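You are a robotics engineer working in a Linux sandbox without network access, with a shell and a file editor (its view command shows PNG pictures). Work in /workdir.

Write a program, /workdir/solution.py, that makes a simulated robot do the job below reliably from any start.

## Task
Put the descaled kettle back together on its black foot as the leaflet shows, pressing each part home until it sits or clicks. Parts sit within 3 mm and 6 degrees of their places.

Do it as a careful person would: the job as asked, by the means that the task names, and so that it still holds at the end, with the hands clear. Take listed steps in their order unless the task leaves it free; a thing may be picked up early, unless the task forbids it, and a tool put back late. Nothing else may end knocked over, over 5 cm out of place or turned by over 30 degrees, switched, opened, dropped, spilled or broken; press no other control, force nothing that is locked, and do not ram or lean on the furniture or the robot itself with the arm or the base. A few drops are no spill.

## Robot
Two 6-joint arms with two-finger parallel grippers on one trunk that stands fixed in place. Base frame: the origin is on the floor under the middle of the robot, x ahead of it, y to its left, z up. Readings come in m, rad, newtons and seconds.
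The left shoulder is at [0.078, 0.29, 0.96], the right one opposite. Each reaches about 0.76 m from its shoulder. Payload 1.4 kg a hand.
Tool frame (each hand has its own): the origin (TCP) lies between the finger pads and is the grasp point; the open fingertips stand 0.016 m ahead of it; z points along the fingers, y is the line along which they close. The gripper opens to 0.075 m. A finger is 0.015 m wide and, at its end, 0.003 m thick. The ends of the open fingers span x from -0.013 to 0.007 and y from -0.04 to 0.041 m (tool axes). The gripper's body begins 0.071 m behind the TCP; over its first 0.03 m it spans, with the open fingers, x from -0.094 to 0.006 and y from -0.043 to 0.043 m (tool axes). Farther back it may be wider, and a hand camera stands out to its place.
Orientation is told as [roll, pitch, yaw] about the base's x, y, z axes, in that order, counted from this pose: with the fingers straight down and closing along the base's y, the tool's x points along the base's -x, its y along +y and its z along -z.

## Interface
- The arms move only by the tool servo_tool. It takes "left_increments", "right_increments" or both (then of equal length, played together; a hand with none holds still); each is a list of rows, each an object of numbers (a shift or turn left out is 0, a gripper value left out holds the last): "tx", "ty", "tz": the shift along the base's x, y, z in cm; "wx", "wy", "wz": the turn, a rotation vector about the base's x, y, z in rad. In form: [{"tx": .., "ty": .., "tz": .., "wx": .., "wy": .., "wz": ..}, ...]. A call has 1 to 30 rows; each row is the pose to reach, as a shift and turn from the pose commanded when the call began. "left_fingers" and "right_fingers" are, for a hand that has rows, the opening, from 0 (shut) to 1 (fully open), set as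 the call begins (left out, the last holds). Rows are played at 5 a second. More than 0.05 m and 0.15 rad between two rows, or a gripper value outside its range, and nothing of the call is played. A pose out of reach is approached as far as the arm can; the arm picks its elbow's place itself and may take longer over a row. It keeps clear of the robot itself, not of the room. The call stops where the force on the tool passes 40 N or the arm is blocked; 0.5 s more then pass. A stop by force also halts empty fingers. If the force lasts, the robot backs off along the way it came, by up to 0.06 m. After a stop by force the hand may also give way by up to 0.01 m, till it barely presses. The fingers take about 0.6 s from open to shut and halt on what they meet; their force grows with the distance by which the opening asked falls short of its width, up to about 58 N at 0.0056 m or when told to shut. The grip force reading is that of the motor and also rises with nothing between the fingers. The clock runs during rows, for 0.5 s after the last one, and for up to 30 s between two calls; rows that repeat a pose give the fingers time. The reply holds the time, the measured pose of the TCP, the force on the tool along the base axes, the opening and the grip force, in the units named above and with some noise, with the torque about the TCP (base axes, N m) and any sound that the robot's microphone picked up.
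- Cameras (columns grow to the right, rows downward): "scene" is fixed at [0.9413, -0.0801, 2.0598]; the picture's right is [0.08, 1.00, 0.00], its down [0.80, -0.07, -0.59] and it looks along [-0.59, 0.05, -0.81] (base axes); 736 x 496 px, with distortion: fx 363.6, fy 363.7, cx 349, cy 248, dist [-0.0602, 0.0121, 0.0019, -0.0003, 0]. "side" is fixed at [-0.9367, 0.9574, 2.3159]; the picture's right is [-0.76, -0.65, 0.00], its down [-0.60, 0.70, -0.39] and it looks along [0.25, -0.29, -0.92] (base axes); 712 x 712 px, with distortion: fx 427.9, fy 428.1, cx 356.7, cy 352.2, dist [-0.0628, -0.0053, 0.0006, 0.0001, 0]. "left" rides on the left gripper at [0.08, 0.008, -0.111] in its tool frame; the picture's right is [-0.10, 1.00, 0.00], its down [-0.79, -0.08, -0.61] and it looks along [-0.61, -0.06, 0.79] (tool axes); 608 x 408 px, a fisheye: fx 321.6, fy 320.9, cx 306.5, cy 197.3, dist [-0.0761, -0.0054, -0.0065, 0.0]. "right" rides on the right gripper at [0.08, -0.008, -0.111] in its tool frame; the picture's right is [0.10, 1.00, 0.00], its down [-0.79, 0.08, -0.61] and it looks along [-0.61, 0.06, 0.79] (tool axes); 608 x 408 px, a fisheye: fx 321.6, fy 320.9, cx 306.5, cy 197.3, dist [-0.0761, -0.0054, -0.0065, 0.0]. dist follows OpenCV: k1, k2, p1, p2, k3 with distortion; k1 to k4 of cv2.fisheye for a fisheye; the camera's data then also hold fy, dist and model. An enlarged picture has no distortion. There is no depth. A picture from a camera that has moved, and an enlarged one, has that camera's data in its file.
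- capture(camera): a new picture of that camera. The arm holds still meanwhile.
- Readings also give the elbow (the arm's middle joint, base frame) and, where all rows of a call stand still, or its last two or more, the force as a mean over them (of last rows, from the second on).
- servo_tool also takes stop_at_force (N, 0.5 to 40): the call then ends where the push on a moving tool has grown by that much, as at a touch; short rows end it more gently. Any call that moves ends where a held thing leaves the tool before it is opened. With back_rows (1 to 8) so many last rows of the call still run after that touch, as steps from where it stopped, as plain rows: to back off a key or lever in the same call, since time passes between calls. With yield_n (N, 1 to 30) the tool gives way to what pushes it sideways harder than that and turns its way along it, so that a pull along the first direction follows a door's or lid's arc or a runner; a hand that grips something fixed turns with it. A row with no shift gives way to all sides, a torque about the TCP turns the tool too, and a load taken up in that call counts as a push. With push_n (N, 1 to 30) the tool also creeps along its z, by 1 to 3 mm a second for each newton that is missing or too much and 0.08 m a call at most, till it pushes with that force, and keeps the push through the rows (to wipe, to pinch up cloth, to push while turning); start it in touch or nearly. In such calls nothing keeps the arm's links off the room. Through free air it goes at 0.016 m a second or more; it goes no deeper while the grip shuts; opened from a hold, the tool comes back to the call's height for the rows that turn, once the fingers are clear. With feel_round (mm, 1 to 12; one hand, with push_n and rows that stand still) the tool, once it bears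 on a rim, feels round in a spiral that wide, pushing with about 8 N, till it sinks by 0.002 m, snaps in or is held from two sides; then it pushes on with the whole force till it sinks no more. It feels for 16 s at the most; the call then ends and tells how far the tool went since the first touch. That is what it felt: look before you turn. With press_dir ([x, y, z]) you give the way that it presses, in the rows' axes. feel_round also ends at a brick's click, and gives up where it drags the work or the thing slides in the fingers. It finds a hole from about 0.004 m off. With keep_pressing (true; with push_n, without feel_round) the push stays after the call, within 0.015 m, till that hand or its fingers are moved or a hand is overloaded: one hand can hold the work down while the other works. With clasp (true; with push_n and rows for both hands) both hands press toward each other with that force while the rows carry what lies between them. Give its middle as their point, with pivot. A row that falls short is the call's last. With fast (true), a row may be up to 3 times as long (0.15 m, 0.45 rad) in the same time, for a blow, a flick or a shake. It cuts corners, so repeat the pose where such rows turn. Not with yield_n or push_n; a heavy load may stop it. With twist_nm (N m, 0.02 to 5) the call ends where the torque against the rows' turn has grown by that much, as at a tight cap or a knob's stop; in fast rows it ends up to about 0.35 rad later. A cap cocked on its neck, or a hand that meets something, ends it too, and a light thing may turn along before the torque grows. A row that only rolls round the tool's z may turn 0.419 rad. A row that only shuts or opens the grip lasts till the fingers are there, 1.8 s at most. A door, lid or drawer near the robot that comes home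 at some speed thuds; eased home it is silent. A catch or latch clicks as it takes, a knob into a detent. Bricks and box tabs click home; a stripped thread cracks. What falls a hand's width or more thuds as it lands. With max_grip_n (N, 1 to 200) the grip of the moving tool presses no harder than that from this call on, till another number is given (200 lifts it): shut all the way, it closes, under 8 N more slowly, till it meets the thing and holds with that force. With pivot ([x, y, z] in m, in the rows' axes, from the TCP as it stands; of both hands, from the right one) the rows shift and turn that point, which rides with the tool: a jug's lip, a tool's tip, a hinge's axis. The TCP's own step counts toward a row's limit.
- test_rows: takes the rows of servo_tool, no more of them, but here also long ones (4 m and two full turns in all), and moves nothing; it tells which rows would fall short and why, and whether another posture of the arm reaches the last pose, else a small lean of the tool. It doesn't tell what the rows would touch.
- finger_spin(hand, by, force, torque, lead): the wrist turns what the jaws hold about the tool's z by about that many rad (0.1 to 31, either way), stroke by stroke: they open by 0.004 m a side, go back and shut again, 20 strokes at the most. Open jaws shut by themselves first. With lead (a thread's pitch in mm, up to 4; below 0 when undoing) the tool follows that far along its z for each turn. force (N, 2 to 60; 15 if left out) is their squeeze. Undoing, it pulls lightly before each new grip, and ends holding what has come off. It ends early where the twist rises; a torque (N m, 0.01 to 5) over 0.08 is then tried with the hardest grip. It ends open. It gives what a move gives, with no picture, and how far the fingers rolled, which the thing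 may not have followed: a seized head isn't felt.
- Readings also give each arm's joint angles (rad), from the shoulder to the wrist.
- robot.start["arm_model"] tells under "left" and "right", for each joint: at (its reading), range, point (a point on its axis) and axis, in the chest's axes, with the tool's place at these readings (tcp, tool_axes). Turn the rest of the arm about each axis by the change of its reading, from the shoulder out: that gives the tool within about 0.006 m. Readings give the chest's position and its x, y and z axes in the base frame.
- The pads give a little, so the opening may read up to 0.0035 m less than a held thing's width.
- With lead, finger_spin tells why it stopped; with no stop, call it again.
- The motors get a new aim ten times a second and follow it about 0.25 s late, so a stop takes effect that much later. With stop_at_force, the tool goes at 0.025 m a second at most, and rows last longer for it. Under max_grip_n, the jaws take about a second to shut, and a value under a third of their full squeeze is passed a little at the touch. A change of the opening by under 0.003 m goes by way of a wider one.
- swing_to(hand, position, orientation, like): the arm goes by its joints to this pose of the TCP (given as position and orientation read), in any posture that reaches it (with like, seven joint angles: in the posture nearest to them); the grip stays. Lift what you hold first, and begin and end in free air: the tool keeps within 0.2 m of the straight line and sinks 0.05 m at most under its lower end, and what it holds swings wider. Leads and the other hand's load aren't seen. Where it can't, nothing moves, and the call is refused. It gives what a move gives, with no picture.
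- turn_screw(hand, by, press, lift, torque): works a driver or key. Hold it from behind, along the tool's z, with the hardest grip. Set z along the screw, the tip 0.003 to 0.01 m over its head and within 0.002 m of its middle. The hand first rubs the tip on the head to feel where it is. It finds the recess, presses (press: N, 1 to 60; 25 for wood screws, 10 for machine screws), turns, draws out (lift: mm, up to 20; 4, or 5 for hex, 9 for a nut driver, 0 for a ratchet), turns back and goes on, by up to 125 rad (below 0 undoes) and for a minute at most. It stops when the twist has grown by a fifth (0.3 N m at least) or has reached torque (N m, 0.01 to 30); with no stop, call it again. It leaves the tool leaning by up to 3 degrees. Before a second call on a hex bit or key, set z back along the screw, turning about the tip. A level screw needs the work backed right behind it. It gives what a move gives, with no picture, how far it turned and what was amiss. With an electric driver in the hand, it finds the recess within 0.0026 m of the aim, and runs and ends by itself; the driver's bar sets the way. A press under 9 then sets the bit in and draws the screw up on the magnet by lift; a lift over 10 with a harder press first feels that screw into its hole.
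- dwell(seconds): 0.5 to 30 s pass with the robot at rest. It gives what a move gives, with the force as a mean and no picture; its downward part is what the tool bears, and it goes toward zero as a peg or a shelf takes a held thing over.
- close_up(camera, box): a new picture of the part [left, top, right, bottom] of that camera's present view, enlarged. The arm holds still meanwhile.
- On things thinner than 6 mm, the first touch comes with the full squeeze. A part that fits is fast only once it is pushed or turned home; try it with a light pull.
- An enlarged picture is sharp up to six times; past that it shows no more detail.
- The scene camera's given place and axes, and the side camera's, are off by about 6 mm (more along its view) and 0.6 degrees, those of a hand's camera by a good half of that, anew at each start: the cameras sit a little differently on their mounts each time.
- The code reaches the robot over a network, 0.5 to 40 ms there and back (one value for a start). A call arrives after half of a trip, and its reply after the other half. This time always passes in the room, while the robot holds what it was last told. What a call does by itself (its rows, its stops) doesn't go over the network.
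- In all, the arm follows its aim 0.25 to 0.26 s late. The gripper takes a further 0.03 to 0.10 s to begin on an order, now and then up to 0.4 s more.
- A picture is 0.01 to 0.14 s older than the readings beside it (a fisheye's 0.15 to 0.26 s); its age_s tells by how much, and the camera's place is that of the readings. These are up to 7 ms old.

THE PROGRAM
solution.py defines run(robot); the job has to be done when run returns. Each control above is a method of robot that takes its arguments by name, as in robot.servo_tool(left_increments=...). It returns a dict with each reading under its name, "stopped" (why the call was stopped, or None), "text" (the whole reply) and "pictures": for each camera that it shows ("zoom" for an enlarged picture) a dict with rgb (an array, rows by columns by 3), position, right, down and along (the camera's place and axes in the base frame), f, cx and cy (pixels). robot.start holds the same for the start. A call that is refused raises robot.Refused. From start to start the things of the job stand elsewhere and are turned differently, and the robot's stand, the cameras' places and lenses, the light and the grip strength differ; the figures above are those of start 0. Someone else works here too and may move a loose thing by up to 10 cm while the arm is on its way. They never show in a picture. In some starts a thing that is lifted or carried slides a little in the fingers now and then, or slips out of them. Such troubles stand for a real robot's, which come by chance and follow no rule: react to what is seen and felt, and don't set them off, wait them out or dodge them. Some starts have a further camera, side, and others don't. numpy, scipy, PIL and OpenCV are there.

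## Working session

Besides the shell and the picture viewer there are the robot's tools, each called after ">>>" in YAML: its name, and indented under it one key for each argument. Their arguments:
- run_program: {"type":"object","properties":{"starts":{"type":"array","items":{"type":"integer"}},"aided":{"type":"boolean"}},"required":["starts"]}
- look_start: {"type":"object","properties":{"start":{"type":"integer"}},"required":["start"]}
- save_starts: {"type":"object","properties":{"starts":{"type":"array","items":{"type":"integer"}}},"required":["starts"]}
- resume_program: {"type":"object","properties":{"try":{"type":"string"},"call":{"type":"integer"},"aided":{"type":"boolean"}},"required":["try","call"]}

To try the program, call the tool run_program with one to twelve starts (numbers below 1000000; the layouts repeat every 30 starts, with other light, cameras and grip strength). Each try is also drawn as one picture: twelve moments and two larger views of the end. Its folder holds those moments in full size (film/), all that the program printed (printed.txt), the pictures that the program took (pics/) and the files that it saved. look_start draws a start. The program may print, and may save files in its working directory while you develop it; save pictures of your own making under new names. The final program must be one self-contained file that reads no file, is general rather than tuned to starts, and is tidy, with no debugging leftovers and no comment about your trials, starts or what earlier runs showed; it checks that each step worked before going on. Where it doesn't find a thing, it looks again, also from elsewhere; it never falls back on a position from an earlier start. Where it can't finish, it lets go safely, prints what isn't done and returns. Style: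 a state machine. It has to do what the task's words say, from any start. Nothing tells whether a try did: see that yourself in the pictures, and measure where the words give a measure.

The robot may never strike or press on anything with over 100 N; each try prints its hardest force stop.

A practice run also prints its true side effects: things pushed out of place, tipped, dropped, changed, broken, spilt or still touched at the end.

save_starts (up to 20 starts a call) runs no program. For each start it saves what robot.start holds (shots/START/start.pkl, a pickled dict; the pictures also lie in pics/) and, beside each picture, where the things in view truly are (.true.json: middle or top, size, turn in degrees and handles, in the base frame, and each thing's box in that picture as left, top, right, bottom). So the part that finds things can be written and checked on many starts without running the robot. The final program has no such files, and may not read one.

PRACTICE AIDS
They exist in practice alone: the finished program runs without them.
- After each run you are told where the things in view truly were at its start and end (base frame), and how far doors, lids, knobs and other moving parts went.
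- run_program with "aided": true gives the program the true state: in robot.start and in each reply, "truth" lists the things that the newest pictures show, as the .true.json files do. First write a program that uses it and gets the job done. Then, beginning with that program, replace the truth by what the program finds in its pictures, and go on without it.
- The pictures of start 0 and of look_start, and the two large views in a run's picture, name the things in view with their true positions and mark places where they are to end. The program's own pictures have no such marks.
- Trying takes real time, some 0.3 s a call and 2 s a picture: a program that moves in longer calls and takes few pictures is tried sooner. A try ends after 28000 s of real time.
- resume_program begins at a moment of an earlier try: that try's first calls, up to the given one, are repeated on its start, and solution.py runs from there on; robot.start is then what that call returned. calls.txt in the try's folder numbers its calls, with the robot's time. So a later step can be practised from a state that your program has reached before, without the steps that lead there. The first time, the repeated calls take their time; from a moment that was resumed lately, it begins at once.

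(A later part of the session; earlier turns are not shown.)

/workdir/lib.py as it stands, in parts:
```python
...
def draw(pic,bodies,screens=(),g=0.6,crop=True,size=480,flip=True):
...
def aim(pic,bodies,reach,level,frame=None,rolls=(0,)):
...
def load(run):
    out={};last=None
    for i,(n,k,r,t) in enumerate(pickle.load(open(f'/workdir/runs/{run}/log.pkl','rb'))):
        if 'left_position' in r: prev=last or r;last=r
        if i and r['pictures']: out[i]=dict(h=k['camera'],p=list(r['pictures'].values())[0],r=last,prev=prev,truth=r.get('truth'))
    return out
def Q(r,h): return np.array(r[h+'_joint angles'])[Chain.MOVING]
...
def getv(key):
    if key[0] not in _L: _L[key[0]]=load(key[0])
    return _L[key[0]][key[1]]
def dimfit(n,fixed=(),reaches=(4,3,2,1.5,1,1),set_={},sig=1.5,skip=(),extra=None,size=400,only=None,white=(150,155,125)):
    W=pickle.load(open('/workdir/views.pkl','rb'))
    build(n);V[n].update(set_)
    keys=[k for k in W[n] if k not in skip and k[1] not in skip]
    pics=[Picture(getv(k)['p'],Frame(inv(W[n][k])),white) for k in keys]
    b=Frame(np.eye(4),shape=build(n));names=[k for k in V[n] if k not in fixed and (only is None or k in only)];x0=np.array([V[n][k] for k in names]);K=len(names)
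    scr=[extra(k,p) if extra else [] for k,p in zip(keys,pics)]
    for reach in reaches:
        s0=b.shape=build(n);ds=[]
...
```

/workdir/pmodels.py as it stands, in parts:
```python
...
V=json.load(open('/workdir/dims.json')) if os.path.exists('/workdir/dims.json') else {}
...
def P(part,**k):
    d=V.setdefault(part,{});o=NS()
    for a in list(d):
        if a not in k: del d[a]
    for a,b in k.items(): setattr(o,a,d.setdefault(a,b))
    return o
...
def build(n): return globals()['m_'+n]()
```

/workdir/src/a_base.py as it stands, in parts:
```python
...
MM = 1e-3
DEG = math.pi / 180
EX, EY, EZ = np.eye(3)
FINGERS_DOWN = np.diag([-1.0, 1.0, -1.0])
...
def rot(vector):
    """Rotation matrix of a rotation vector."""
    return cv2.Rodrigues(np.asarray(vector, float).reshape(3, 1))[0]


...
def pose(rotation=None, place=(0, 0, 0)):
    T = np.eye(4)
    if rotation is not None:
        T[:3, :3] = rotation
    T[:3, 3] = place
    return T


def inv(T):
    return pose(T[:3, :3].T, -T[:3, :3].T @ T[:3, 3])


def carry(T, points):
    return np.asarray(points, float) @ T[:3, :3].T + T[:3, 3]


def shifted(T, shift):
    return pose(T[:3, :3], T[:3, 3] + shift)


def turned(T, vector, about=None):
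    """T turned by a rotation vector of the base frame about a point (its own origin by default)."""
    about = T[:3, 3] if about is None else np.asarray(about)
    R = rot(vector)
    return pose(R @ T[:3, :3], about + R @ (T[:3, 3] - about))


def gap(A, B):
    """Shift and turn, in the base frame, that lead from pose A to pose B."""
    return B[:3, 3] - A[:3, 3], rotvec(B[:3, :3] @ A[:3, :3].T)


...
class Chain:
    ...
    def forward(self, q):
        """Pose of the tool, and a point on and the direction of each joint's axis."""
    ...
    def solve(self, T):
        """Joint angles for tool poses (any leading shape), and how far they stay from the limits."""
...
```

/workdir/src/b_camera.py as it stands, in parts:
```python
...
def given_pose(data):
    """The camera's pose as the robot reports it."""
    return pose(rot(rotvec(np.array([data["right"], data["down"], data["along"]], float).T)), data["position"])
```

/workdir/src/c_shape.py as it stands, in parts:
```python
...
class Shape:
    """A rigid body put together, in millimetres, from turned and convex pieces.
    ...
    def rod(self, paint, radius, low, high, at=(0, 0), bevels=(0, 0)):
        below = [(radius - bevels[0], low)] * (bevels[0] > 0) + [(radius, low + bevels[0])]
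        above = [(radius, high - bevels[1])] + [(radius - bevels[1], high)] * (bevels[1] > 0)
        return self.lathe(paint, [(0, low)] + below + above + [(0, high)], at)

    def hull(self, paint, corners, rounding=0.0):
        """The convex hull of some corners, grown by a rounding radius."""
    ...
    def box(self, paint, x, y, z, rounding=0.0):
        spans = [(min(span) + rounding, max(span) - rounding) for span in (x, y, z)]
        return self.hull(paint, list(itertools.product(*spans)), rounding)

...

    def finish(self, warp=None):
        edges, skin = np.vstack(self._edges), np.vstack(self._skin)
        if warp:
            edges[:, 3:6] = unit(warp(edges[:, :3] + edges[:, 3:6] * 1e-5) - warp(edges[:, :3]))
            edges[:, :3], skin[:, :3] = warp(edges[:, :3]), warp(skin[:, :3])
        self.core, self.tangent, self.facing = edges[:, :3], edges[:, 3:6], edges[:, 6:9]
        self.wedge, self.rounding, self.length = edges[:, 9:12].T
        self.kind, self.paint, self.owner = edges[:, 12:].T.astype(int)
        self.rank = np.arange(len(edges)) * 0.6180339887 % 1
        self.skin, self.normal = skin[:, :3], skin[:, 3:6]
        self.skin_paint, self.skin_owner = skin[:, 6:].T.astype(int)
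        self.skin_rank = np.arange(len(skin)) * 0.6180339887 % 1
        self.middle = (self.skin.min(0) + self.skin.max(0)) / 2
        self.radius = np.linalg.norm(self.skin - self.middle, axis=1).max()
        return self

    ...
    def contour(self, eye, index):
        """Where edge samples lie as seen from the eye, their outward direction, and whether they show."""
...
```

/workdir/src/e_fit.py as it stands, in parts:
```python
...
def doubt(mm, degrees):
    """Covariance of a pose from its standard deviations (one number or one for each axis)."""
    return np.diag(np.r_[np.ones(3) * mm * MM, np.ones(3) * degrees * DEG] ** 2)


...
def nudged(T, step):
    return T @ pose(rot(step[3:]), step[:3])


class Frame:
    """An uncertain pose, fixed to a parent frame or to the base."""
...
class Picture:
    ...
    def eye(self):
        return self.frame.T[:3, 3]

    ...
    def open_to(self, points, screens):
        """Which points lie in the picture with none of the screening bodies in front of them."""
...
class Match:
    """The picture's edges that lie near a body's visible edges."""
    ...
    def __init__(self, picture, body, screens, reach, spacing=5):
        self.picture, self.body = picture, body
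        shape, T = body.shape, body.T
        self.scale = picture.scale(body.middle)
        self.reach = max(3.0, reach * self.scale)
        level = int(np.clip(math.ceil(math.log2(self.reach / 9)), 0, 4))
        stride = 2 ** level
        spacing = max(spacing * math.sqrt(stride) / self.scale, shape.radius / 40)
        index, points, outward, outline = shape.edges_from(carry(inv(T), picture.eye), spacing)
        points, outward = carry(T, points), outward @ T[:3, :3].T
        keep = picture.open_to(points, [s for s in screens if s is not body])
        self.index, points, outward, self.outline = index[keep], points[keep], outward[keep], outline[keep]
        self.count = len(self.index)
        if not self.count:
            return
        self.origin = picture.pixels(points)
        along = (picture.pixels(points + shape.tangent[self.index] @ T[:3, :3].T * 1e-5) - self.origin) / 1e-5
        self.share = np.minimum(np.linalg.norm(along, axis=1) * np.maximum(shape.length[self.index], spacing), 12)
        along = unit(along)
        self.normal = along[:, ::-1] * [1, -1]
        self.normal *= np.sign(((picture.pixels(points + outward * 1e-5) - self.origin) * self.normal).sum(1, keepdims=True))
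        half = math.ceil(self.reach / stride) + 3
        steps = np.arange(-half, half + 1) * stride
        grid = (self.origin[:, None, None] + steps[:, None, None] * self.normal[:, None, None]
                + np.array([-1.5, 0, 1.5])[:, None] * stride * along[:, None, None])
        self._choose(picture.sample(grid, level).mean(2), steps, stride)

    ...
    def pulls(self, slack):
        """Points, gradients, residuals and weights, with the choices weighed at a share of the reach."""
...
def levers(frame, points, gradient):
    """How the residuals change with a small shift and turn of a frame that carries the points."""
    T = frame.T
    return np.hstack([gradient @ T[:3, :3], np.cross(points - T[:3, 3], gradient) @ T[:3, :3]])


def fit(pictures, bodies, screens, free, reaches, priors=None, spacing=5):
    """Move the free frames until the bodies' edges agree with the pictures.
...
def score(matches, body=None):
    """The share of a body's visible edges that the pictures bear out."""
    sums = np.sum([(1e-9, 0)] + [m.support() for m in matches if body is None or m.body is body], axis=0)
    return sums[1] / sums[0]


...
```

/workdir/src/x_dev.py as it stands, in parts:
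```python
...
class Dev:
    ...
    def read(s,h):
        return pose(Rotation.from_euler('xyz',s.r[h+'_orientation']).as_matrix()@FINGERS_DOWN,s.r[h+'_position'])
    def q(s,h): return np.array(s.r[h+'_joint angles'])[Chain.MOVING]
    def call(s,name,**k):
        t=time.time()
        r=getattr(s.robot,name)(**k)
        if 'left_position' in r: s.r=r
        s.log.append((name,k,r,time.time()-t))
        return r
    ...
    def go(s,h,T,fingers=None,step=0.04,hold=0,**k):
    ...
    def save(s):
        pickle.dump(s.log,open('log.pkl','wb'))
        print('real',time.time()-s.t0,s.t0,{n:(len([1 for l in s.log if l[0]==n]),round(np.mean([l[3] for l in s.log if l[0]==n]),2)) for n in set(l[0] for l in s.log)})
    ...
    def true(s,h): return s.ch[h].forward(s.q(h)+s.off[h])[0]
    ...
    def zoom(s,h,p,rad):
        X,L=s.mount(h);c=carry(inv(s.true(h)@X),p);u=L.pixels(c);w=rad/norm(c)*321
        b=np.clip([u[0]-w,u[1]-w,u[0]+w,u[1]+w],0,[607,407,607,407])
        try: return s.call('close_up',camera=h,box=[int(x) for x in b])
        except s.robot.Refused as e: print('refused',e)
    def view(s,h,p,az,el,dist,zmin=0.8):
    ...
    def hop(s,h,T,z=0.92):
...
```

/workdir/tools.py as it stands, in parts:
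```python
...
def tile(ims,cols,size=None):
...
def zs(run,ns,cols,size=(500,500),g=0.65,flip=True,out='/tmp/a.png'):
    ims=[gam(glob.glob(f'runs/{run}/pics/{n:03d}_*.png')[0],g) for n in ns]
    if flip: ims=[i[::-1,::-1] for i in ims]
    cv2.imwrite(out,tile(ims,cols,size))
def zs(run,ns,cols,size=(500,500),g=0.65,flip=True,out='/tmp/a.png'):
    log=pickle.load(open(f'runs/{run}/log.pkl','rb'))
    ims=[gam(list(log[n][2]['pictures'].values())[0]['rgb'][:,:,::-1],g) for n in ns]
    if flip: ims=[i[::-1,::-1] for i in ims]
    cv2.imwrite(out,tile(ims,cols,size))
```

View /tmp/a.png

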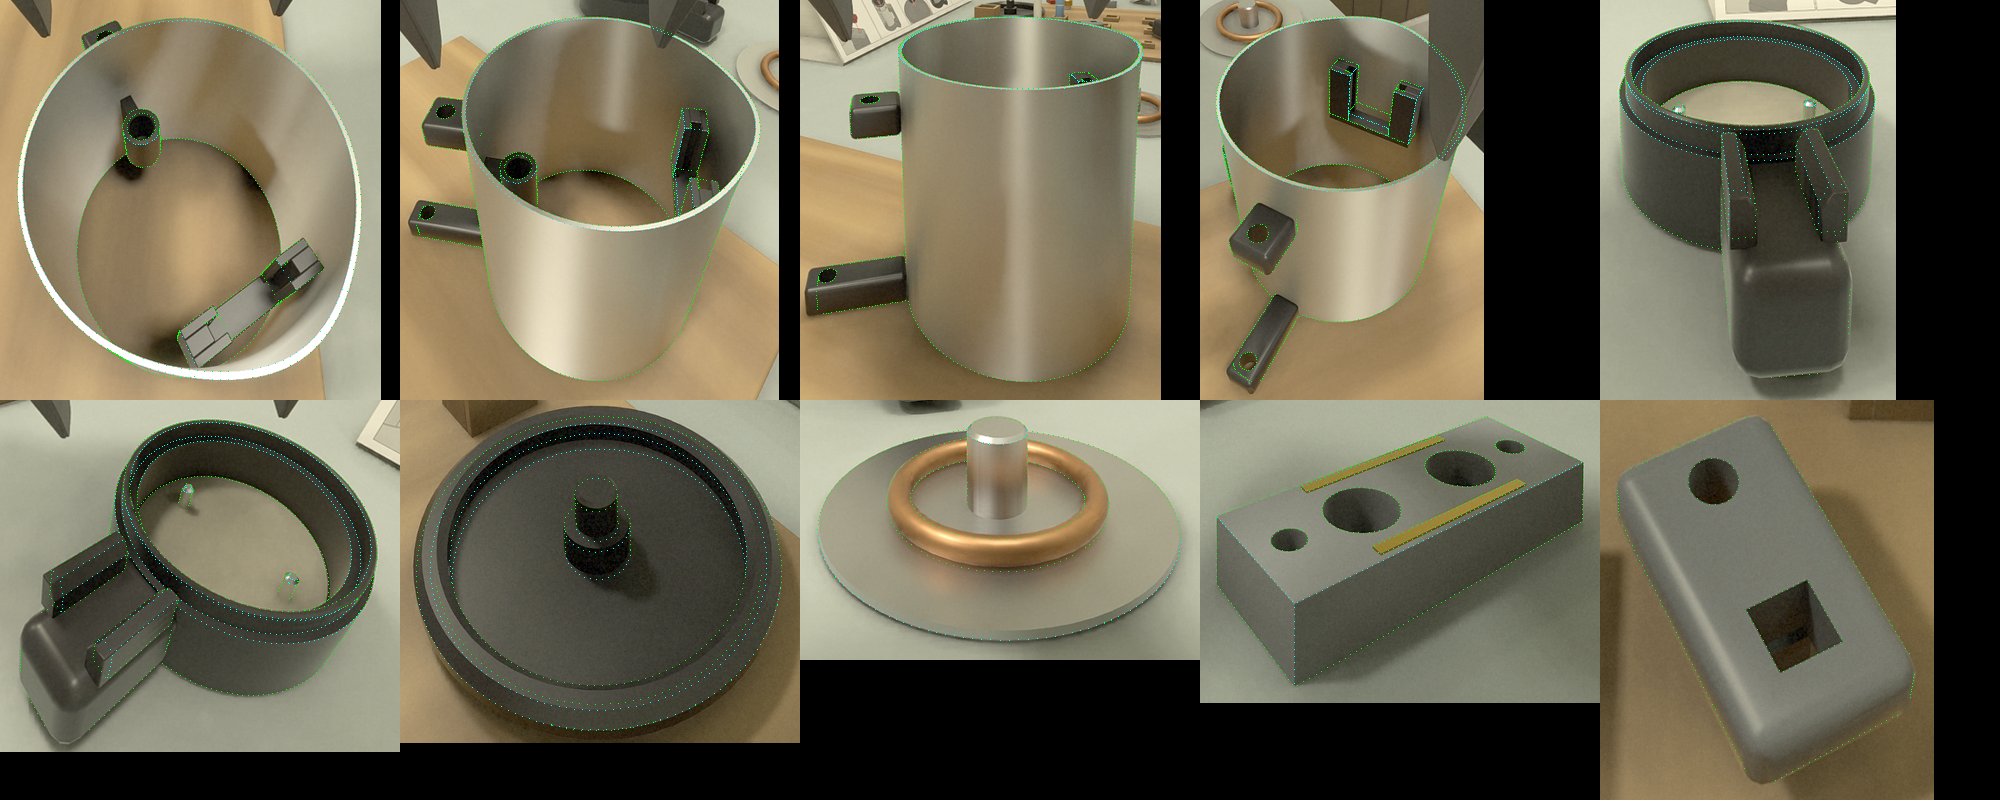

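```bash
cd /workdir; cat > /tmp/e.py <<'E'
def run(robot):
    np.set_printoptions(precision=1,suppress=True,linewidth=200)
    d=Dev(robot)
    # right hand over the plain middle of the table
    d.hop('left',pose(FINGERS_DOWN,[0.3,0.3,0.95]))
    T=pose(rot(EZ*0.6)@FINGERS_DOWN,[0.36,-0.05,0.88])
    for w in (1,0.5,0):
        d.hop('right',T); d.go('right',d.cmd['right'],fingers=w,hold=2)
        d.call('capture',camera='right');print(len(d.log)-1,'own',d.r['right_gripper_width'],end='; ')
        d.call('close_up',camera='right',box=[200,110,420,250])
    d.go('right',d.cmd['right'],fingers=1,hold=2)
    for yaw in (-0.7,0,0.8,1.57,2.3):
        d.hop('right',pose(rot(EZ*yaw)@FINGERS_DOWN,[0.34,-0.12,0.88]),z=0.88)
        if yaw==-0.7: d.view('left',np.array([0.34,-0.12,0.93]),-80,5,0.30,0.9)
        d.call('capture',camera='left');print(len(d.log)-1,'yaw',end='; ')
        d.zoom('left',carry(d.true('right'),[-0.02,0,-0.03]),0.065)
    d.call('close_up',camera='scene',box=[200,170,470,350])
    d.hop('left',pose(FINGERS_DOWN,[0.3,0.3,0.95]))
    rng=np.random.default_rng(0)
    d.hop('right',T)
    for k in range(4):
        G=turned(shifted(T,rng.normal(0,0.002,3)),rng.normal(0,0.02,3))
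        print()
        for i in range(6):
            a,b=gap(d.read('right'),G)
            d.go('right',turned(shifted(d.cmd['right'],a),b))
            print((gap(d.read('right'),G)[0]*1000),end='')
        print(' lag',(d.ch['right'].solve(d.cmd['right'])[0]-d.ch['right'].solve(d.read('right'))[0])*1000,end='')
    d.save()
E
cat src/a_base.py src/b_camera.py src/x_dev.py /tmp/e.py > solution.py
```

```text
(no output)
```

>>> run_program:
  starts: [0]
  aided: true

```text
start 0: the program ran to its end; ended at 57 s after 57 calls; force stops 0; side effects: none; picture: runs/006_start0/film.png
truly, at the start (base frame, m): kettle foot middle [0.555, -0.026, 0.765], turned 176.0 degrees; control block middle [0.483, -0.515, 0.747], turned -151.0 degrees; heating plate middle [0.398, -0.021, 0.753], turned -92.0 degrees; seal ring middle [0.426, 0.431, 0.756], turned -108.0 degrees; limescale filter middle [0.4, -0.543, 0.744], turned 139.0 degrees; steam pipe middle [0.538, -0.215, 0.783], turned -90.0 degrees; water gauge middle [0.518, -0.275, 0.796], turned -90.0 degrees; thermostat middle [0.342, -0.428, 0.749], turned 129.0 degrees; thermostat middle [0.532, -0.415, 0.757], turned 121.0 degrees; steel jug middle [0.467, 0.225, 0.81], turned 32.0 degrees; kettle handle middle [0.357, -0.234, 0.761], turned -138.0 degrees; switch block middle [0.472, -0.249, 0.758], turned -153.0 degrees; pilot lens middle [0.586, -0.173, 0.749], turned 149.0 degrees; rocker cap middle [0.568, -0.458, 0.748], turned -52.0 degrees; dished lid middle [0.613, -0.326, 0.763], turned -177.0 degrees; lid knob middle [0.524, -0.129, 0.75], turned -39.0 degrees
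truly, at the end (base frame, m): kettle foot middle [0.555, -0.026, 0.765], turned 176.0 degrees; control block middle [0.483, -0.515, 0.747], turned -151.0 degrees; heating plate middle [0.398, -0.021, 0.753], turned -92.0 degrees; seal ring middle [0.426, 0.431, 0.756], turned -108.0 degrees; limescale filter middle [0.4, -0.543, 0.744], turned 139.0 degrees; steam pipe middle [0.538, -0.215, 0.783], turned -90.0 degrees; water gauge middle [0.518, -0.275, 0.796], turned -90.0 degrees; thermostat middle [0.342, -0.428, 0.749], turned 129.0 degrees; thermostat middle [0.532, -0.415, 0.757], turned 121.0 degrees; steel jug middle [0.467, 0.225, 0.81], turned 32.0 degrees; kettle handle middle [0.357, -0.234, 0.761], turned -138.0 degrees; switch block middle [0.472, -0.249, 0.758], turned -153.0 degrees; pilot lens middle [0.586, -0.173, 0.749], turned 149.0 degrees; rocker cap middle [0.568, -0.458, 0.748], turned -52.0 degrees; dished lid middle [0.613, -0.326, 0.763], turned -177.0 degrees; lid knob middle [0.524, -0.129, 0.75], turned -39.0 degrees
4 own 0.075; 8 own 0.0381; 12 own 0.0; 17 yaw; 20 yaw; 23 yaw; 26 yaw; 29 yaw; 
[ 1.4 -0.2  3.2][1.7 0.9 3.2][0.3 0.3 0.1][0.3 0.2 0.2][0.3 0.2 0.2][0.2 0.  0.1] lag [-5.1  1.7 -5.4 -3.5  0.8 -1.8]
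[-2.3 -0.3 -4. ][-1.6 -0.  -1. ][-1.6  0.1  0.1][1.4 0.8 0.8][0.3 0.3 0.8][0.6 0.4 1. ] lag [ 1.   5.8 -1.6 -2.7 -2.3  0.5]
[0.7 1.4 8.6][0.3 1.1 1.3][-0.9 -1.  -2. ][-0.9 -0.7 -1.7][ 1.1  0.3 -1.7][-0.1  0.1 -1.4] lag [ 2.5 -3.5 -0.4 -5.1 -0.7  2.9]
[ 1.4 -1.7  1.7][0.4 0.7 1.6][-0.9 -0.4 -0.5][-1.3 -1.  -0.6][ 0.2  0.4 -0.2][ 0.3  0.3 -0.2] lag [-1.  -9.8  1.7 -1.7 -1.9 -5.3]real 54.490028858184814 1797975129.668532 {'capture': (8, np.float64(1.04)), 'start': (1, np.float64(0.0)), 'close_up': (9, np.float64(0.86)), 'servo_tool': (40, np.float64(0.96))}
```

```bash
cd /workdir; python3 -c "
from tools import *
zs('006_start0',[4,8,12,17,23,29],3,(608,408),g=0.5,flip=False)
zs('006_start0',[18,21,24,27,30,13],3,(608,608),g=0.5,out='/tmp/b.png')"
```

```text
(no output)
```

View /tmp/a.png

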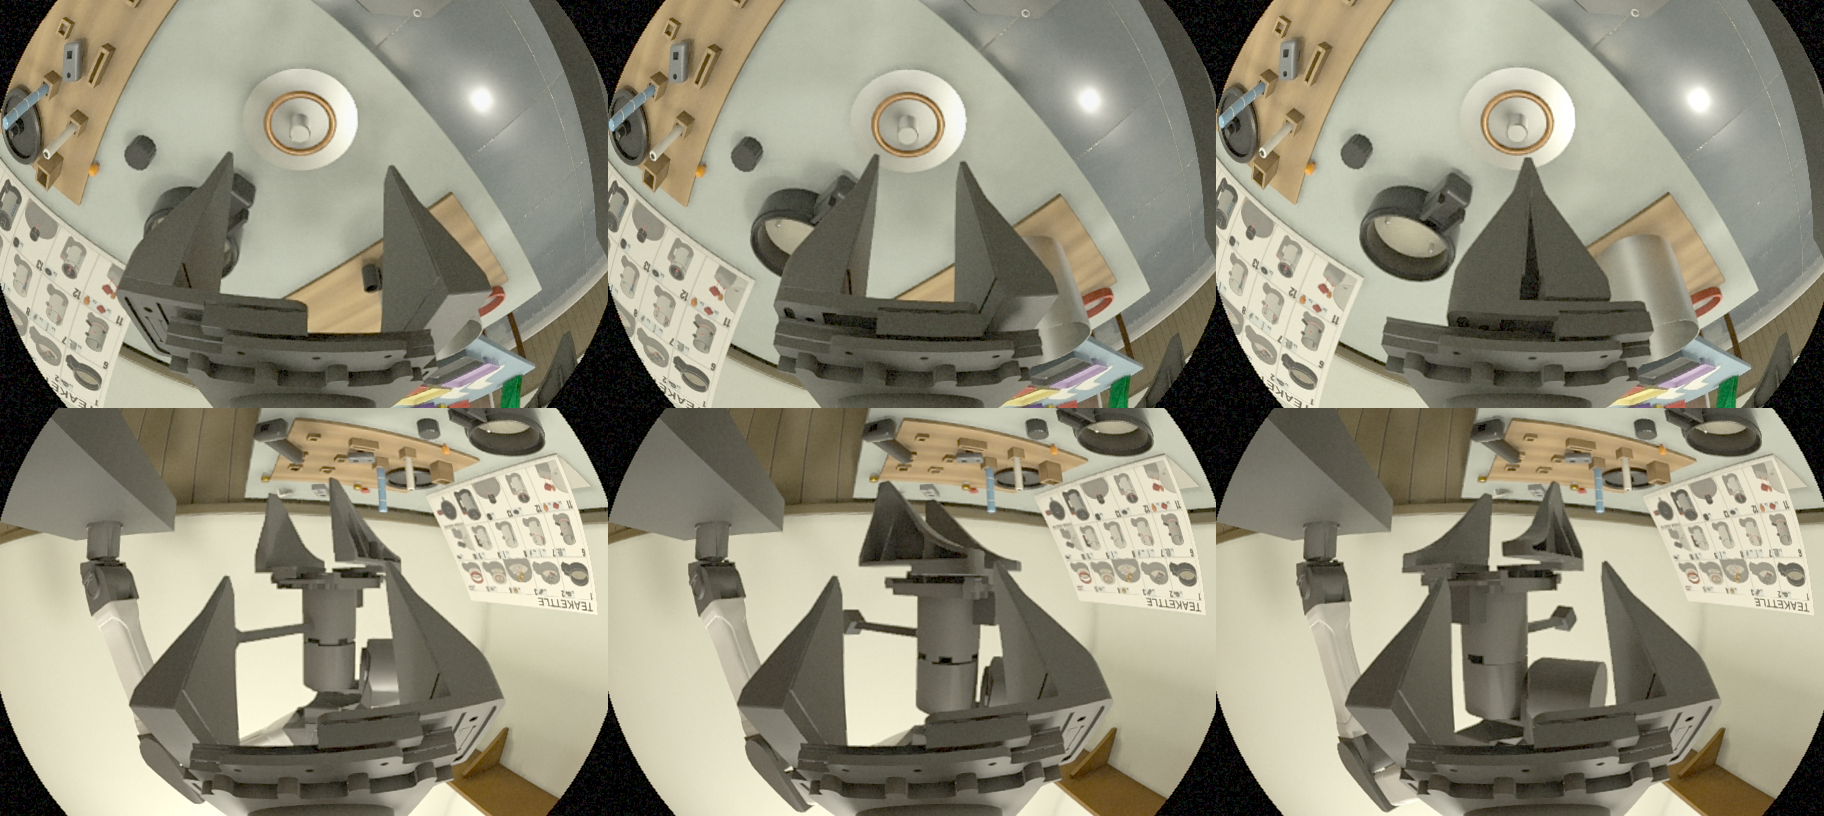

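View /tmp/b.png

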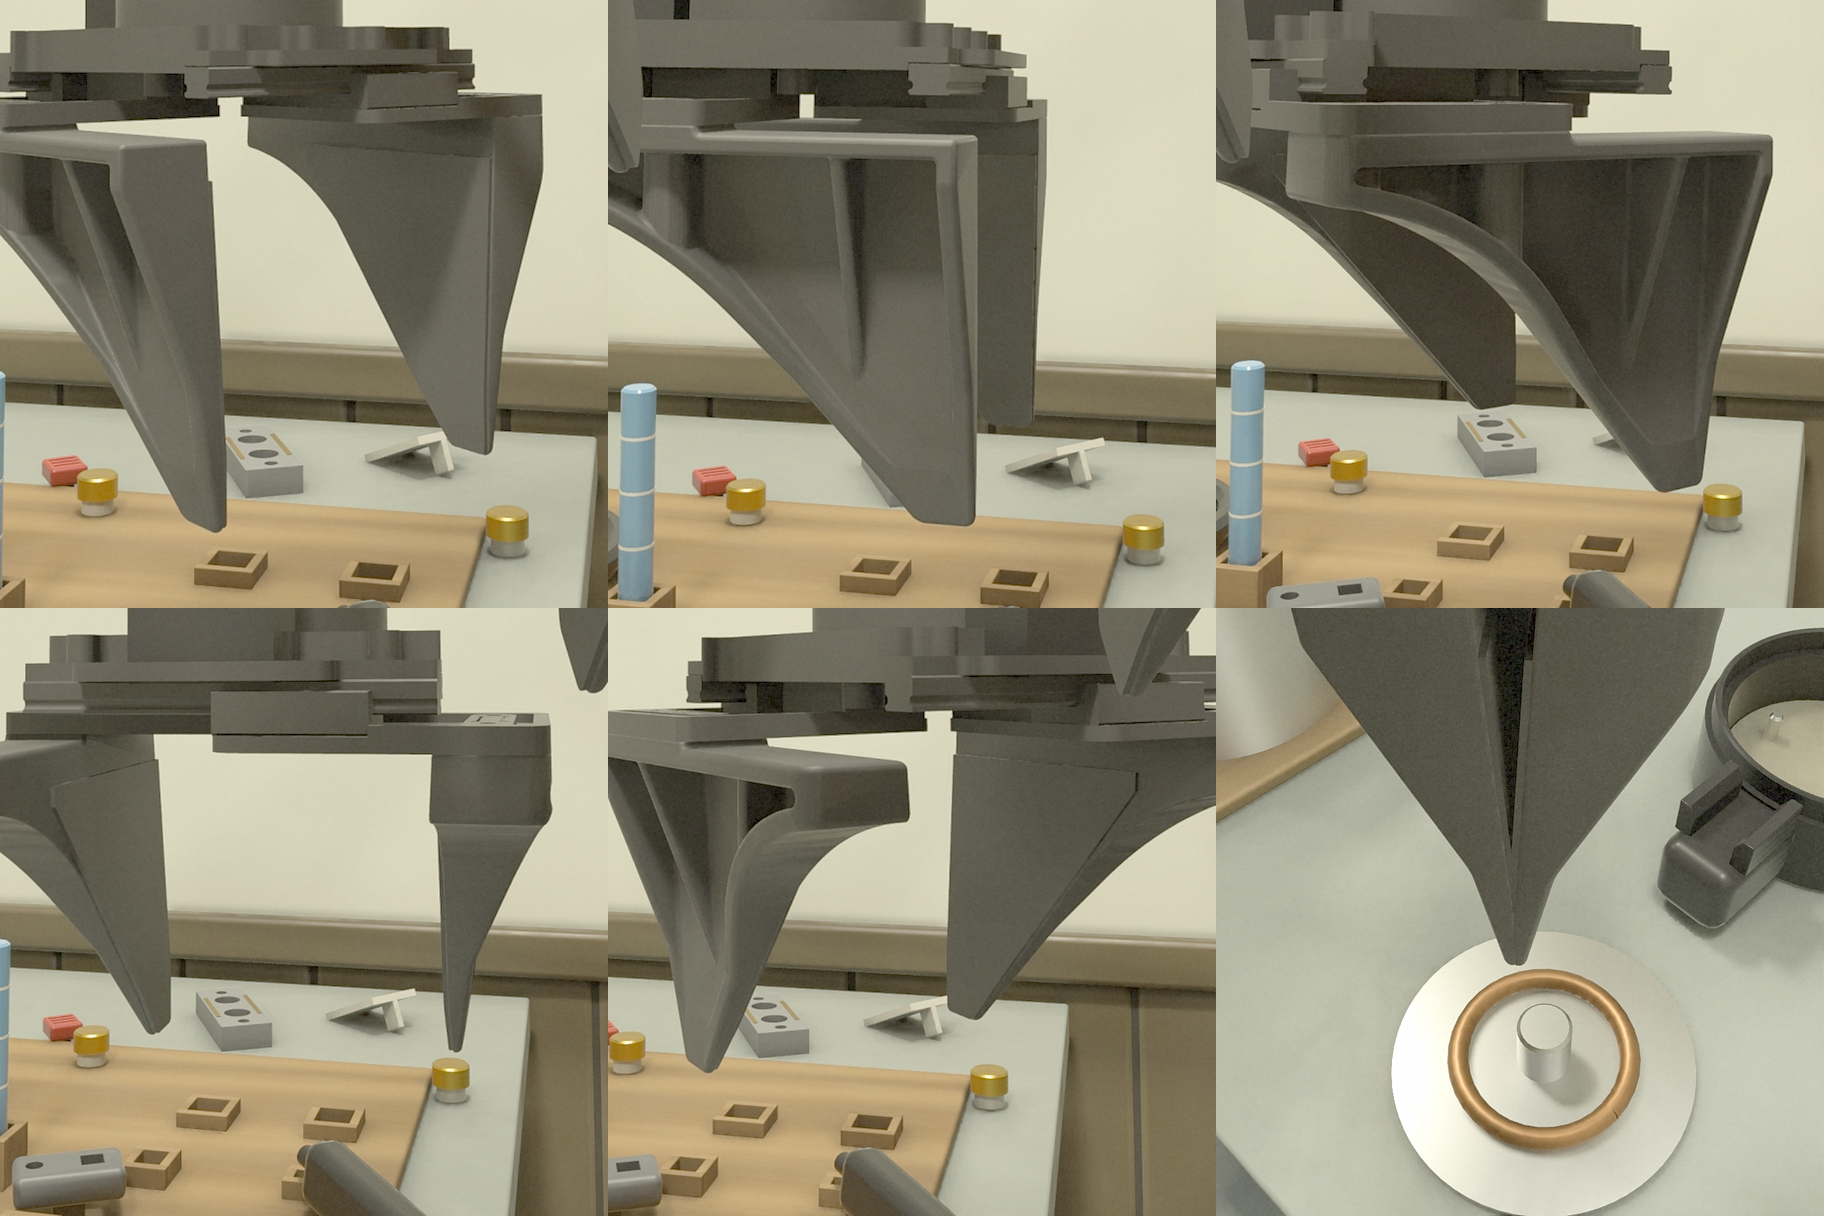

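```bash
cd /workdir; python3 - <<'E'
s=open('src/e_fit.py').read()
s=s.replace('''        keep = picture.open_to(points, [s for s in screens if s is not body])
''','''        keep = picture.open_to(points, [s for s in screens if s is not body])
        border = keep & (outline | (shape.kind[index] == Shape.MARK))
        if border.any():
            pixels = picture.pixels(points)
            crowded = math.hypot(max(1.2 * self.reach, 4), spacing * self.scale / 2)
            keep &= border | (cKDTree(pixels[border]).query(pixels)[0] > crowded)
''')
open('src/e_fit.py','w').write(s)
E
cat >> pmodels.py <<'E'
def m_grip(w=75):
    p=P('grip',f0=6.3,b0=-4.5,t0=1.9,z1=-4,f1=6.3,b1=-20,i1=.6,t1=5.8,z2=-54,f2=5.5,b2=-58,i2=2.2,t2=27,zb=-71,xb=-94,zc=-54,r0=-85,r1=-3,ry=43,rz=-88,mr=29)
    s=Shape(1.5)
    for g in (-1,1):
        ring=lambda z,f,b,i,t:[(x,g*(w/2+y),z) for x in (f,b) for y in (i,t)]
        s.hull('black',ring(16,p.f0,p.b0,0,p.t0)+ring(p.z1,p.f1,p.b1,p.i1,p.t1))
        s.hull('black',ring(p.z2,p.f2,p.b2,p.i2,p.t2)+ring(p.z1,p.f1,p.b1,p.i1,p.t1))
        s.box('black',(p.xb,p.f2),(g*(w/2+p.i2),g*(w/2+p.t2)),(p.zb,p.z2))
    s.box('black',(p.r0,p.r1),(-p.ry,p.ry),(p.rz,p.zb)).rod('black',p.mr,-190,p.rz,(-44,0))
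    return s.finish()
E
cat > /tmp/t.py <<'E'
exec(open('/workdir/lib.py').read())
L=load('006_start0');off={'left':np.array([1.3,0.44,0,-1.3,-0.37,-1.35])*DEG,'right':np.array([-2.29,.3,1.38,2.09,-.43,1.57])*DEG}
W=pickle.load(open('views.pkl','rb'));W['grip']={}
b=Frame(None,shape=build('grip'))
for i in (4,5,18,21,24,27,30,23):
        v=L[i];h=v['h'];q=Q(v['r'],h);b.local=ch['right'].forward(Q(v['r'],'right')+off['right'])[0]
        T=ch[h].forward(q+off[h])[0]@inv(ch[h].forward(q)[0])@given_pose(v['p'])
        pic=Picture(v['p'],Frame(T,None,doubt(10,3)),(150,155,125))
        a=aim(pic,[b],150 if h=='left' else 20,3);aim(pic,[b],16,2,rolls=(-4,-2,0,2,4))
        m,C=fit([pic],[b],[],[pic.frame],[8,5,3,2])
        W['grip'][('006_start0',i)]=inv(pic.frame.T)@b.T
pickle.dump(W,open('views.pkl','wb'))
ims=dimfit('grip',['f0'],size=480)
cv2.imwrite('/tmp/a.png',tile(ims,4,(480,440)))
b=Frame(np.eye(4),shape=build('grip'))
for h in ('left','right'):
  o=[];o2=[]
  for s in range(20):
    d=pickle.load(open(f'shots/{s}/start.pkl','rb'));p=d['pictures'][h]
    X=inv(ch[h].forward(Q(d,h))[0])@given_pose(p)
    if s==0:X0=X
    pic=Picture(p,Frame(X,None,doubt(5,1)),(150,155,125));m,C=fit([pic],[b],[],[pic.frame],[6,4,2,1])
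    o.append(np.r_[gap(X0,pic.frame.T)]/np.r_[[MM]*3,[DEG]*3]);o2.append(np.r_[gap(X0,X)]/np.r_[[MM]*3,[DEG]*3])
  o=np.array(o);o2=np.array(o2);print(h,'fit',np.median(o,0),o.std(0),'given',o2.mean(0),o2.std(0),(o-o2).std(0))
E
python3 /tmp/t.py
```

```text
grip b0=-5.27 t0=1.46 z1=0.12 f1=6.45 b1=-19.53 i1=-0.12 t1=2.65 z2=-54.37 f2=6.75 b2=-66.83 i2=3.26 t2=24.43 zb=-69.95 xb=-93.66 zc=-54.00? r0=-88.75 r1=-0.96 ry=37.80 rz=-86.04 mr=28.53 | 4:0.56 5:0.60 18:0.47 21:0.49 24:0.50 27:0.48 30:0.40 23:0.51
left fit [ 3.45 -1.44  1.32 -0.01 -1.7  -0.18] [3.34 2.09 2.45 0.41 0.65 0.3 ] given [-0.37 -1.17  0.03  0.06 -0.02  0.08] [0.97 0.84 0.24 0.07 0.06 0.08] [3.68 1.82 2.41 0.41 0.64 0.32]
right fit [ 3.68 -0.33  0.35 -0.18 -1.51  0.51] [2.82 1.82 2.63 0.35 0.99 0.26] given [ 0.68 -0.14  0.08  0.01 -0.03  0.11] [0.45 0.55 0.23 0.05 0.08 0.08] [2.87 1.94 2.63 0.36 1.   0.28]
```

View /tmp/a.png

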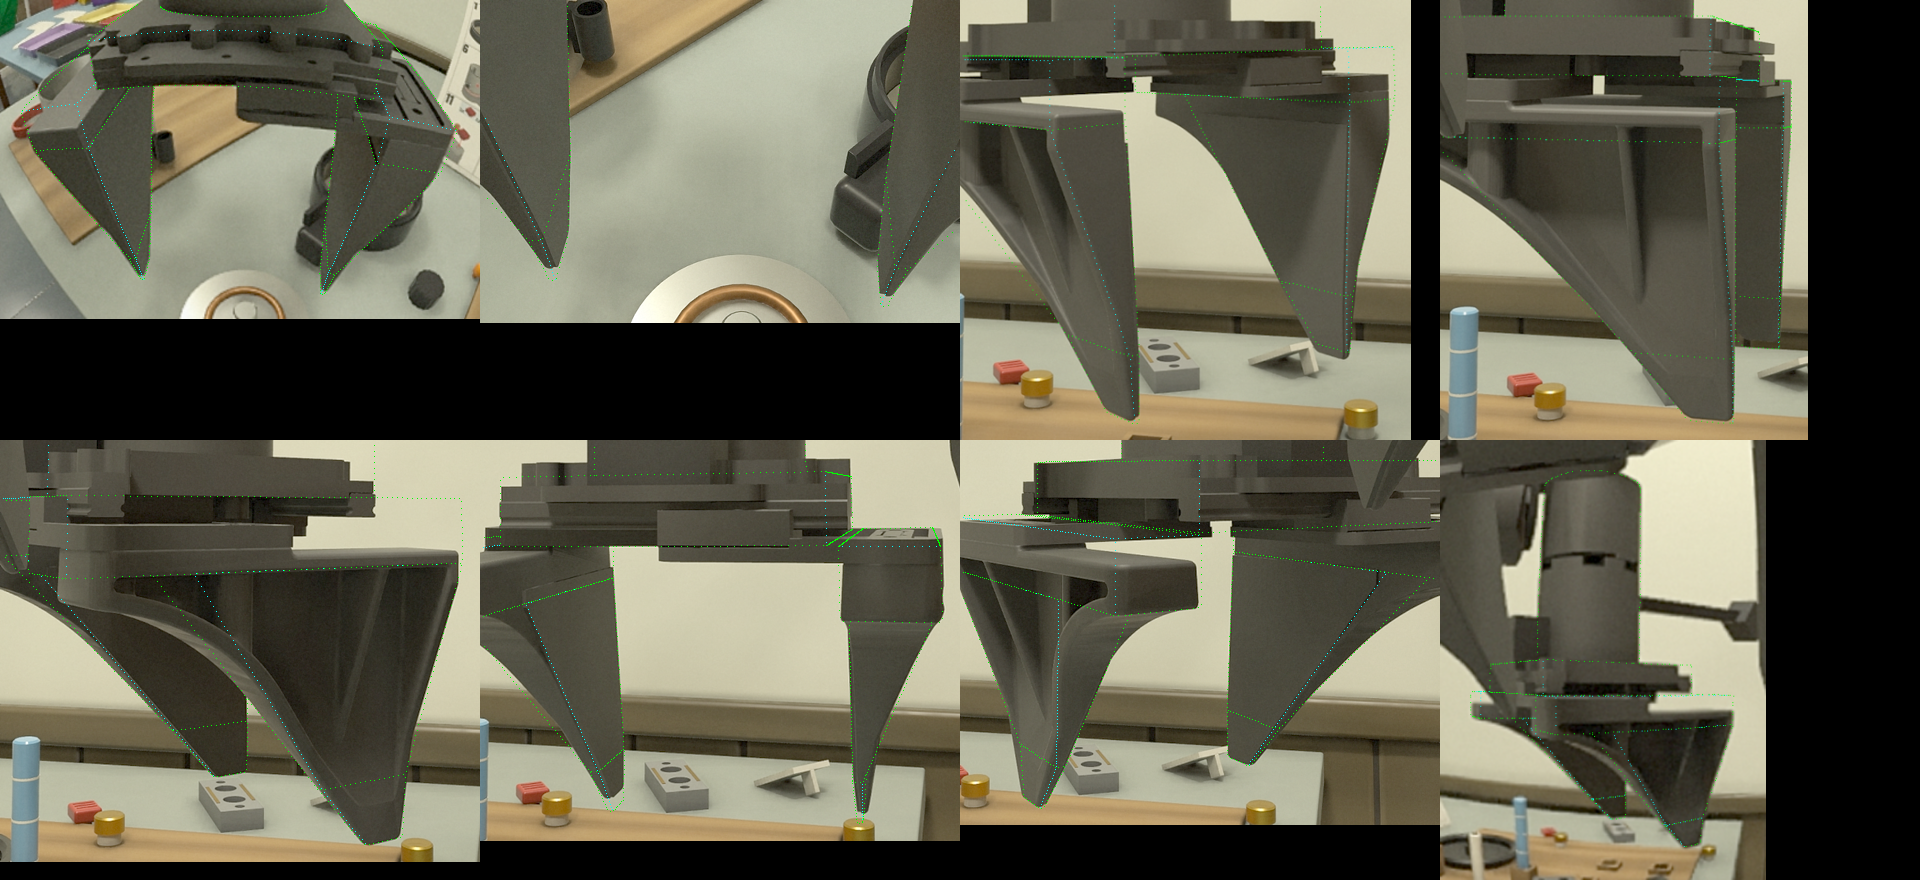

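```bash
cd /workdir; python3 - <<'E'
s=open('src/c_shape.py').read()
s=s.replace('''    def finish(self, warp=None):''','''    def keep_edges(self, test):
        """Drop the edges so far for which a test of their place (mm) and direction fails."""
        edges = np.vstack(self._edges)
        self._edges = [edges[test(edges[:, :3] / MM, edges[:, 3:6])]]
        return self

    def finish(self, warp=None):''')
open('src/c_shape.py','w').write(s)
s=open('pmodels.py').read()
s=s[:s.index('def m_grip')]+'''def m_grip(w=75):
    p=P('grip',f0=6.3,b0=-4.5,i0=0,t0=1.9,z1=-5,f1=6.3,b1=-21,i1=.6,t1=6.0,z2=-51,f2=6.3,b2=-58,i2=2.2,t2=27,mr=28.5,r=.6)
    s=Shape(1.2)
    for g in (-1,1):
        ring=lambda z,f,b,i,t:[(x,g*(w/2+y),z) for x in (f-p.r,b+p.r) for y in (i+p.r,t-p.r)]
        s.hull('black',ring(16-p.r,p.f0,p.b0,p.i0,p.t0)+ring(p.z1,p.f1,p.b1,p.i1,p.t1),p.r)
        s.hull('black',ring(p.z2,p.f2,p.b2,p.i2,p.t2)+ring(p.z1,p.f1,p.b1,p.i1,p.t1),p.r)
        s.box('black',(-90,p.f2),(g*(w/2+p.i2),g*(w/2+p.t2)),(-68,p.z2-2))
    s.box('black',(-88,-1),(-43,43),(-86,-68)).rod('black',p.mr,-190,-86,(-44,0))
    s.keep_edges(lambda q,t:(q[:,2]>15)|((np.abs(t[:,2])>.3)&(((q[:,2]>p.z2)&(q[:,0]>-45))|((q[:,2]<-115)&(q[:,2]>-140)))))
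    return s.finish()
'''
open('pmodels.py','w').write(s)
s=open('lib.py').read()
a=s.index('def dimfit')
s=s[:a]+'''def dimfit(n,fixed=(),reaches=(4,3,2,1.5,1,1),set_={},sig=1.5,skip=(),extra=None,size=400,only=None,white=(150,155,125),variant=lambda k:(),same=lambda k:k):
    W=pickle.load(open('/workdir/views.pkl','rb'))
    build(n);V[n].update(set_);mk=globals()['m_'+n]
    keys=[k for k in W[n] if k not in skip and k[1] not in skip]
    F={}
    for k in keys: F.setdefault(same(k),Frame(inv(W[n][k])))
    Fl=list(F.values())
    pics=[Picture(getv(k)['p'],F[same(k)],white) for k in keys]
    B={a:Frame(np.eye(4)) for a in set(map(variant,keys))};names=[k for k in V[n] if k not in fixed and (only is None or k in only)];x0=np.array([V[n][k] for k in names]);K=len(names)
    scr=[extra(k,p) if extra else [] for k,p in zip(keys,pics)]
    for reach in reaches:
        for a,b in B.items():
          s0=b.shape=mk(*a);ds=[]
          for k in names:
            for e in (1e-4,-1e-4):
                V[n][k]+=e;s=mk(*a);V[n][k]-=e
                if len(s.core)==len(s0.core) and np.abs(s.core-s0.core).max()<1e-5: ds.append(((s.core-s0.core)/e,(s.rounding-s0.rounding)/e));break
            else: ds.append((0*s0.core,0*s0.rounding))
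          b.dc=np.array([d[0] for d in ds]);b.dr=np.array([d[1] for d in ds])
        ms=[Match(p,B[variant(k)],sc,reach*MM,3) for k,p,sc in zip(keys,pics,scr)]
        for slack in (.6,.5,.4,.3,.2,.15):
            H=np.diag(np.r_[[1/sig**2]*K,np.tile([1e4]*3+[400]*3,len(Fl))]);g=np.zeros(len(H));g[:K]=(np.array([V[n][k] for k in names])-x0)/sig**2
            for m in ms:
                if not m.count: continue
                b=m.body;j=Fl.index(m.picture.frame)
                pts,gr,res,w=m.pulls(slack);out=b.shape.contour(m.picture.eye,m.index)[1]
                J=np.zeros((m.count,len(H)));J[:,:K]=((b.dc[:,m.index]+b.dr[:,m.index,None]*out)*gr).sum(2).T
                J[:,K+6*j:K+6*j+6]=-levers(m.picture.frame,pts,gr)
                H+=(J.T*w)@J;g+=J.T@(w*res)
            st=-np.linalg.solve(H,g)
            for k,d in zip(names,st):V[n][k]+=float(d)
            for b in B.values(): b.shape.core=b.shape.core+np.tensordot(st[:K],b.dc,1);b.shape.rounding=b.shape.rounding+st[:K]@b.dr
            for j,f in enumerate(Fl):f.local=nudged(f.local,st[K+6*j:K+6*j+6])
    sd=np.sqrt(np.diag(np.linalg.inv(H)))
    print(n,' '.join('%s=%.2f%s'%(k,V[n][k],'?' if s>.5 else '') for k,s in zip(names,sd)),'|',' '.join('%d:%.2f'%(k[1],score([m])) for k,m in zip(keys,ms)))
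    for a,b in B.items(): b.shape=mk(*a)
    for k,p in zip(keys,pics):W[n][k]=inv(p.frame.T)
    pickle.dump(W,open('/workdir/views.pkl','wb'));json.dump(V,open('/workdir/dims.json','w'))
    return [draw(p,[B[variant(k)]],sc,size=size) for k,p,sc in zip(keys,pics,scr)]
'''
open('lib.py','w').write(s)
E
cat > /tmp/t.py <<'E'
exec(open('/workdir/lib.py').read())
V.pop('grip');R='006_start0'
W=pickle.load(open('views.pkl','rb'));G=W['grip']
v=getv((R,4));G[(R,4)]=inv(given_pose(v['p']))@ch['right'].forward(Q(v['r'],'right'))[0]
for i in (5,8,9,12,13):G[(R,i)]=G[(R,4)]
for i in (17,20,23,26,29):G[(R,i)]=G[(R,i+1)]
pickle.dump(W,open('views.pkl','wb'))
own=build('grip')
def extra(k,p):
    v=getv(k)
    return [Frame(inv(given_pose(v['p']))@ch['left'].forward(Q(v['r'],'left'))[0],p.frame,shape=own)] if k[1]>13 else []
kw=dict(variant=lambda k:(round(getv(k)['r']['right_gripper_width']*1000),),same=lambda k:0 if k[1]<14 else (k[1]+1)//3,extra=extra,size=480)
ims=dimfit('grip',['r','mr'],reaches=(6,5,4,3,2,2,1.5,1,1),**kw)
cv2.imwrite('/tmp/a.png',tile([ims[i] for i in (1,2,3,5,6,9,11,8)],4,(480,440)))
b=Frame(np.eye(4),shape=build('grip'))
for h in ('left','right'):
  o=[];o2=[]
  for s in range(20):
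    d=pickle.load(open(f'shots/{s}/start.pkl','rb'));p=d['pictures'][h]
    X=inv(ch[h].forward(Q(d,h))[0])@given_pose(p)
    pic=Picture(p,Frame(X,None,doubt(5,1)),(150,155,125));m,C=fit([pic],[b],[],[pic.frame],[6,4,2,1])
    o.append(np.r_[gap(X,pic.frame.T)]/np.r_[[MM]*3,[DEG]*3]);o2.append(score(m))
  o=np.array(o);print(h,'fit',np.median(o,0),o.std(0),np.array(o2))
E
python3 /tmp/t.py
```

```text
grip f0=7.50? b0=-4.64? i0=-0.94 t0=2.20 z1=-9.40 f1=7.45? b1=-27.40? i1=-0.12 t1=6.14 z2=-48.62? f2=7.15 b2=-62.82? i2=2.13 t2=22.18 | 4:0.78 5:0.71 18:0.90 21:0.88 24:0.86 27:0.89 30:0.90 23:0.83 8:0.74 9:0.80 12:0.89 13:0.86 17:0.80 20:0.78 26:0.77 29:0.78
left fit [-0.21 -0.54  1.74 -0.17  0.49 -0.14] [3.52 1.72 3.65 0.28 0.21 0.2 ] [0.88 0.96 0.91 0.95 0.91 0.89 0.99 0.9  0.98 0.89 0.91 0.89 0.95 0.97 0.88 0.87 0.85 0.88 0.96 0.95]
right fit [-0.79 -0.52  1.68 -0.11  0.44  0.06] [2.52 2.02 3.37 0.16 0.17 0.18] [0.93 0.9  0.93 0.92 0.93 0.89 0.9  0.91 0.97 0.96 0.89 0.86 0.91 0.94 0.94 0.89 0.85 0.88 0.89 0.89]
```

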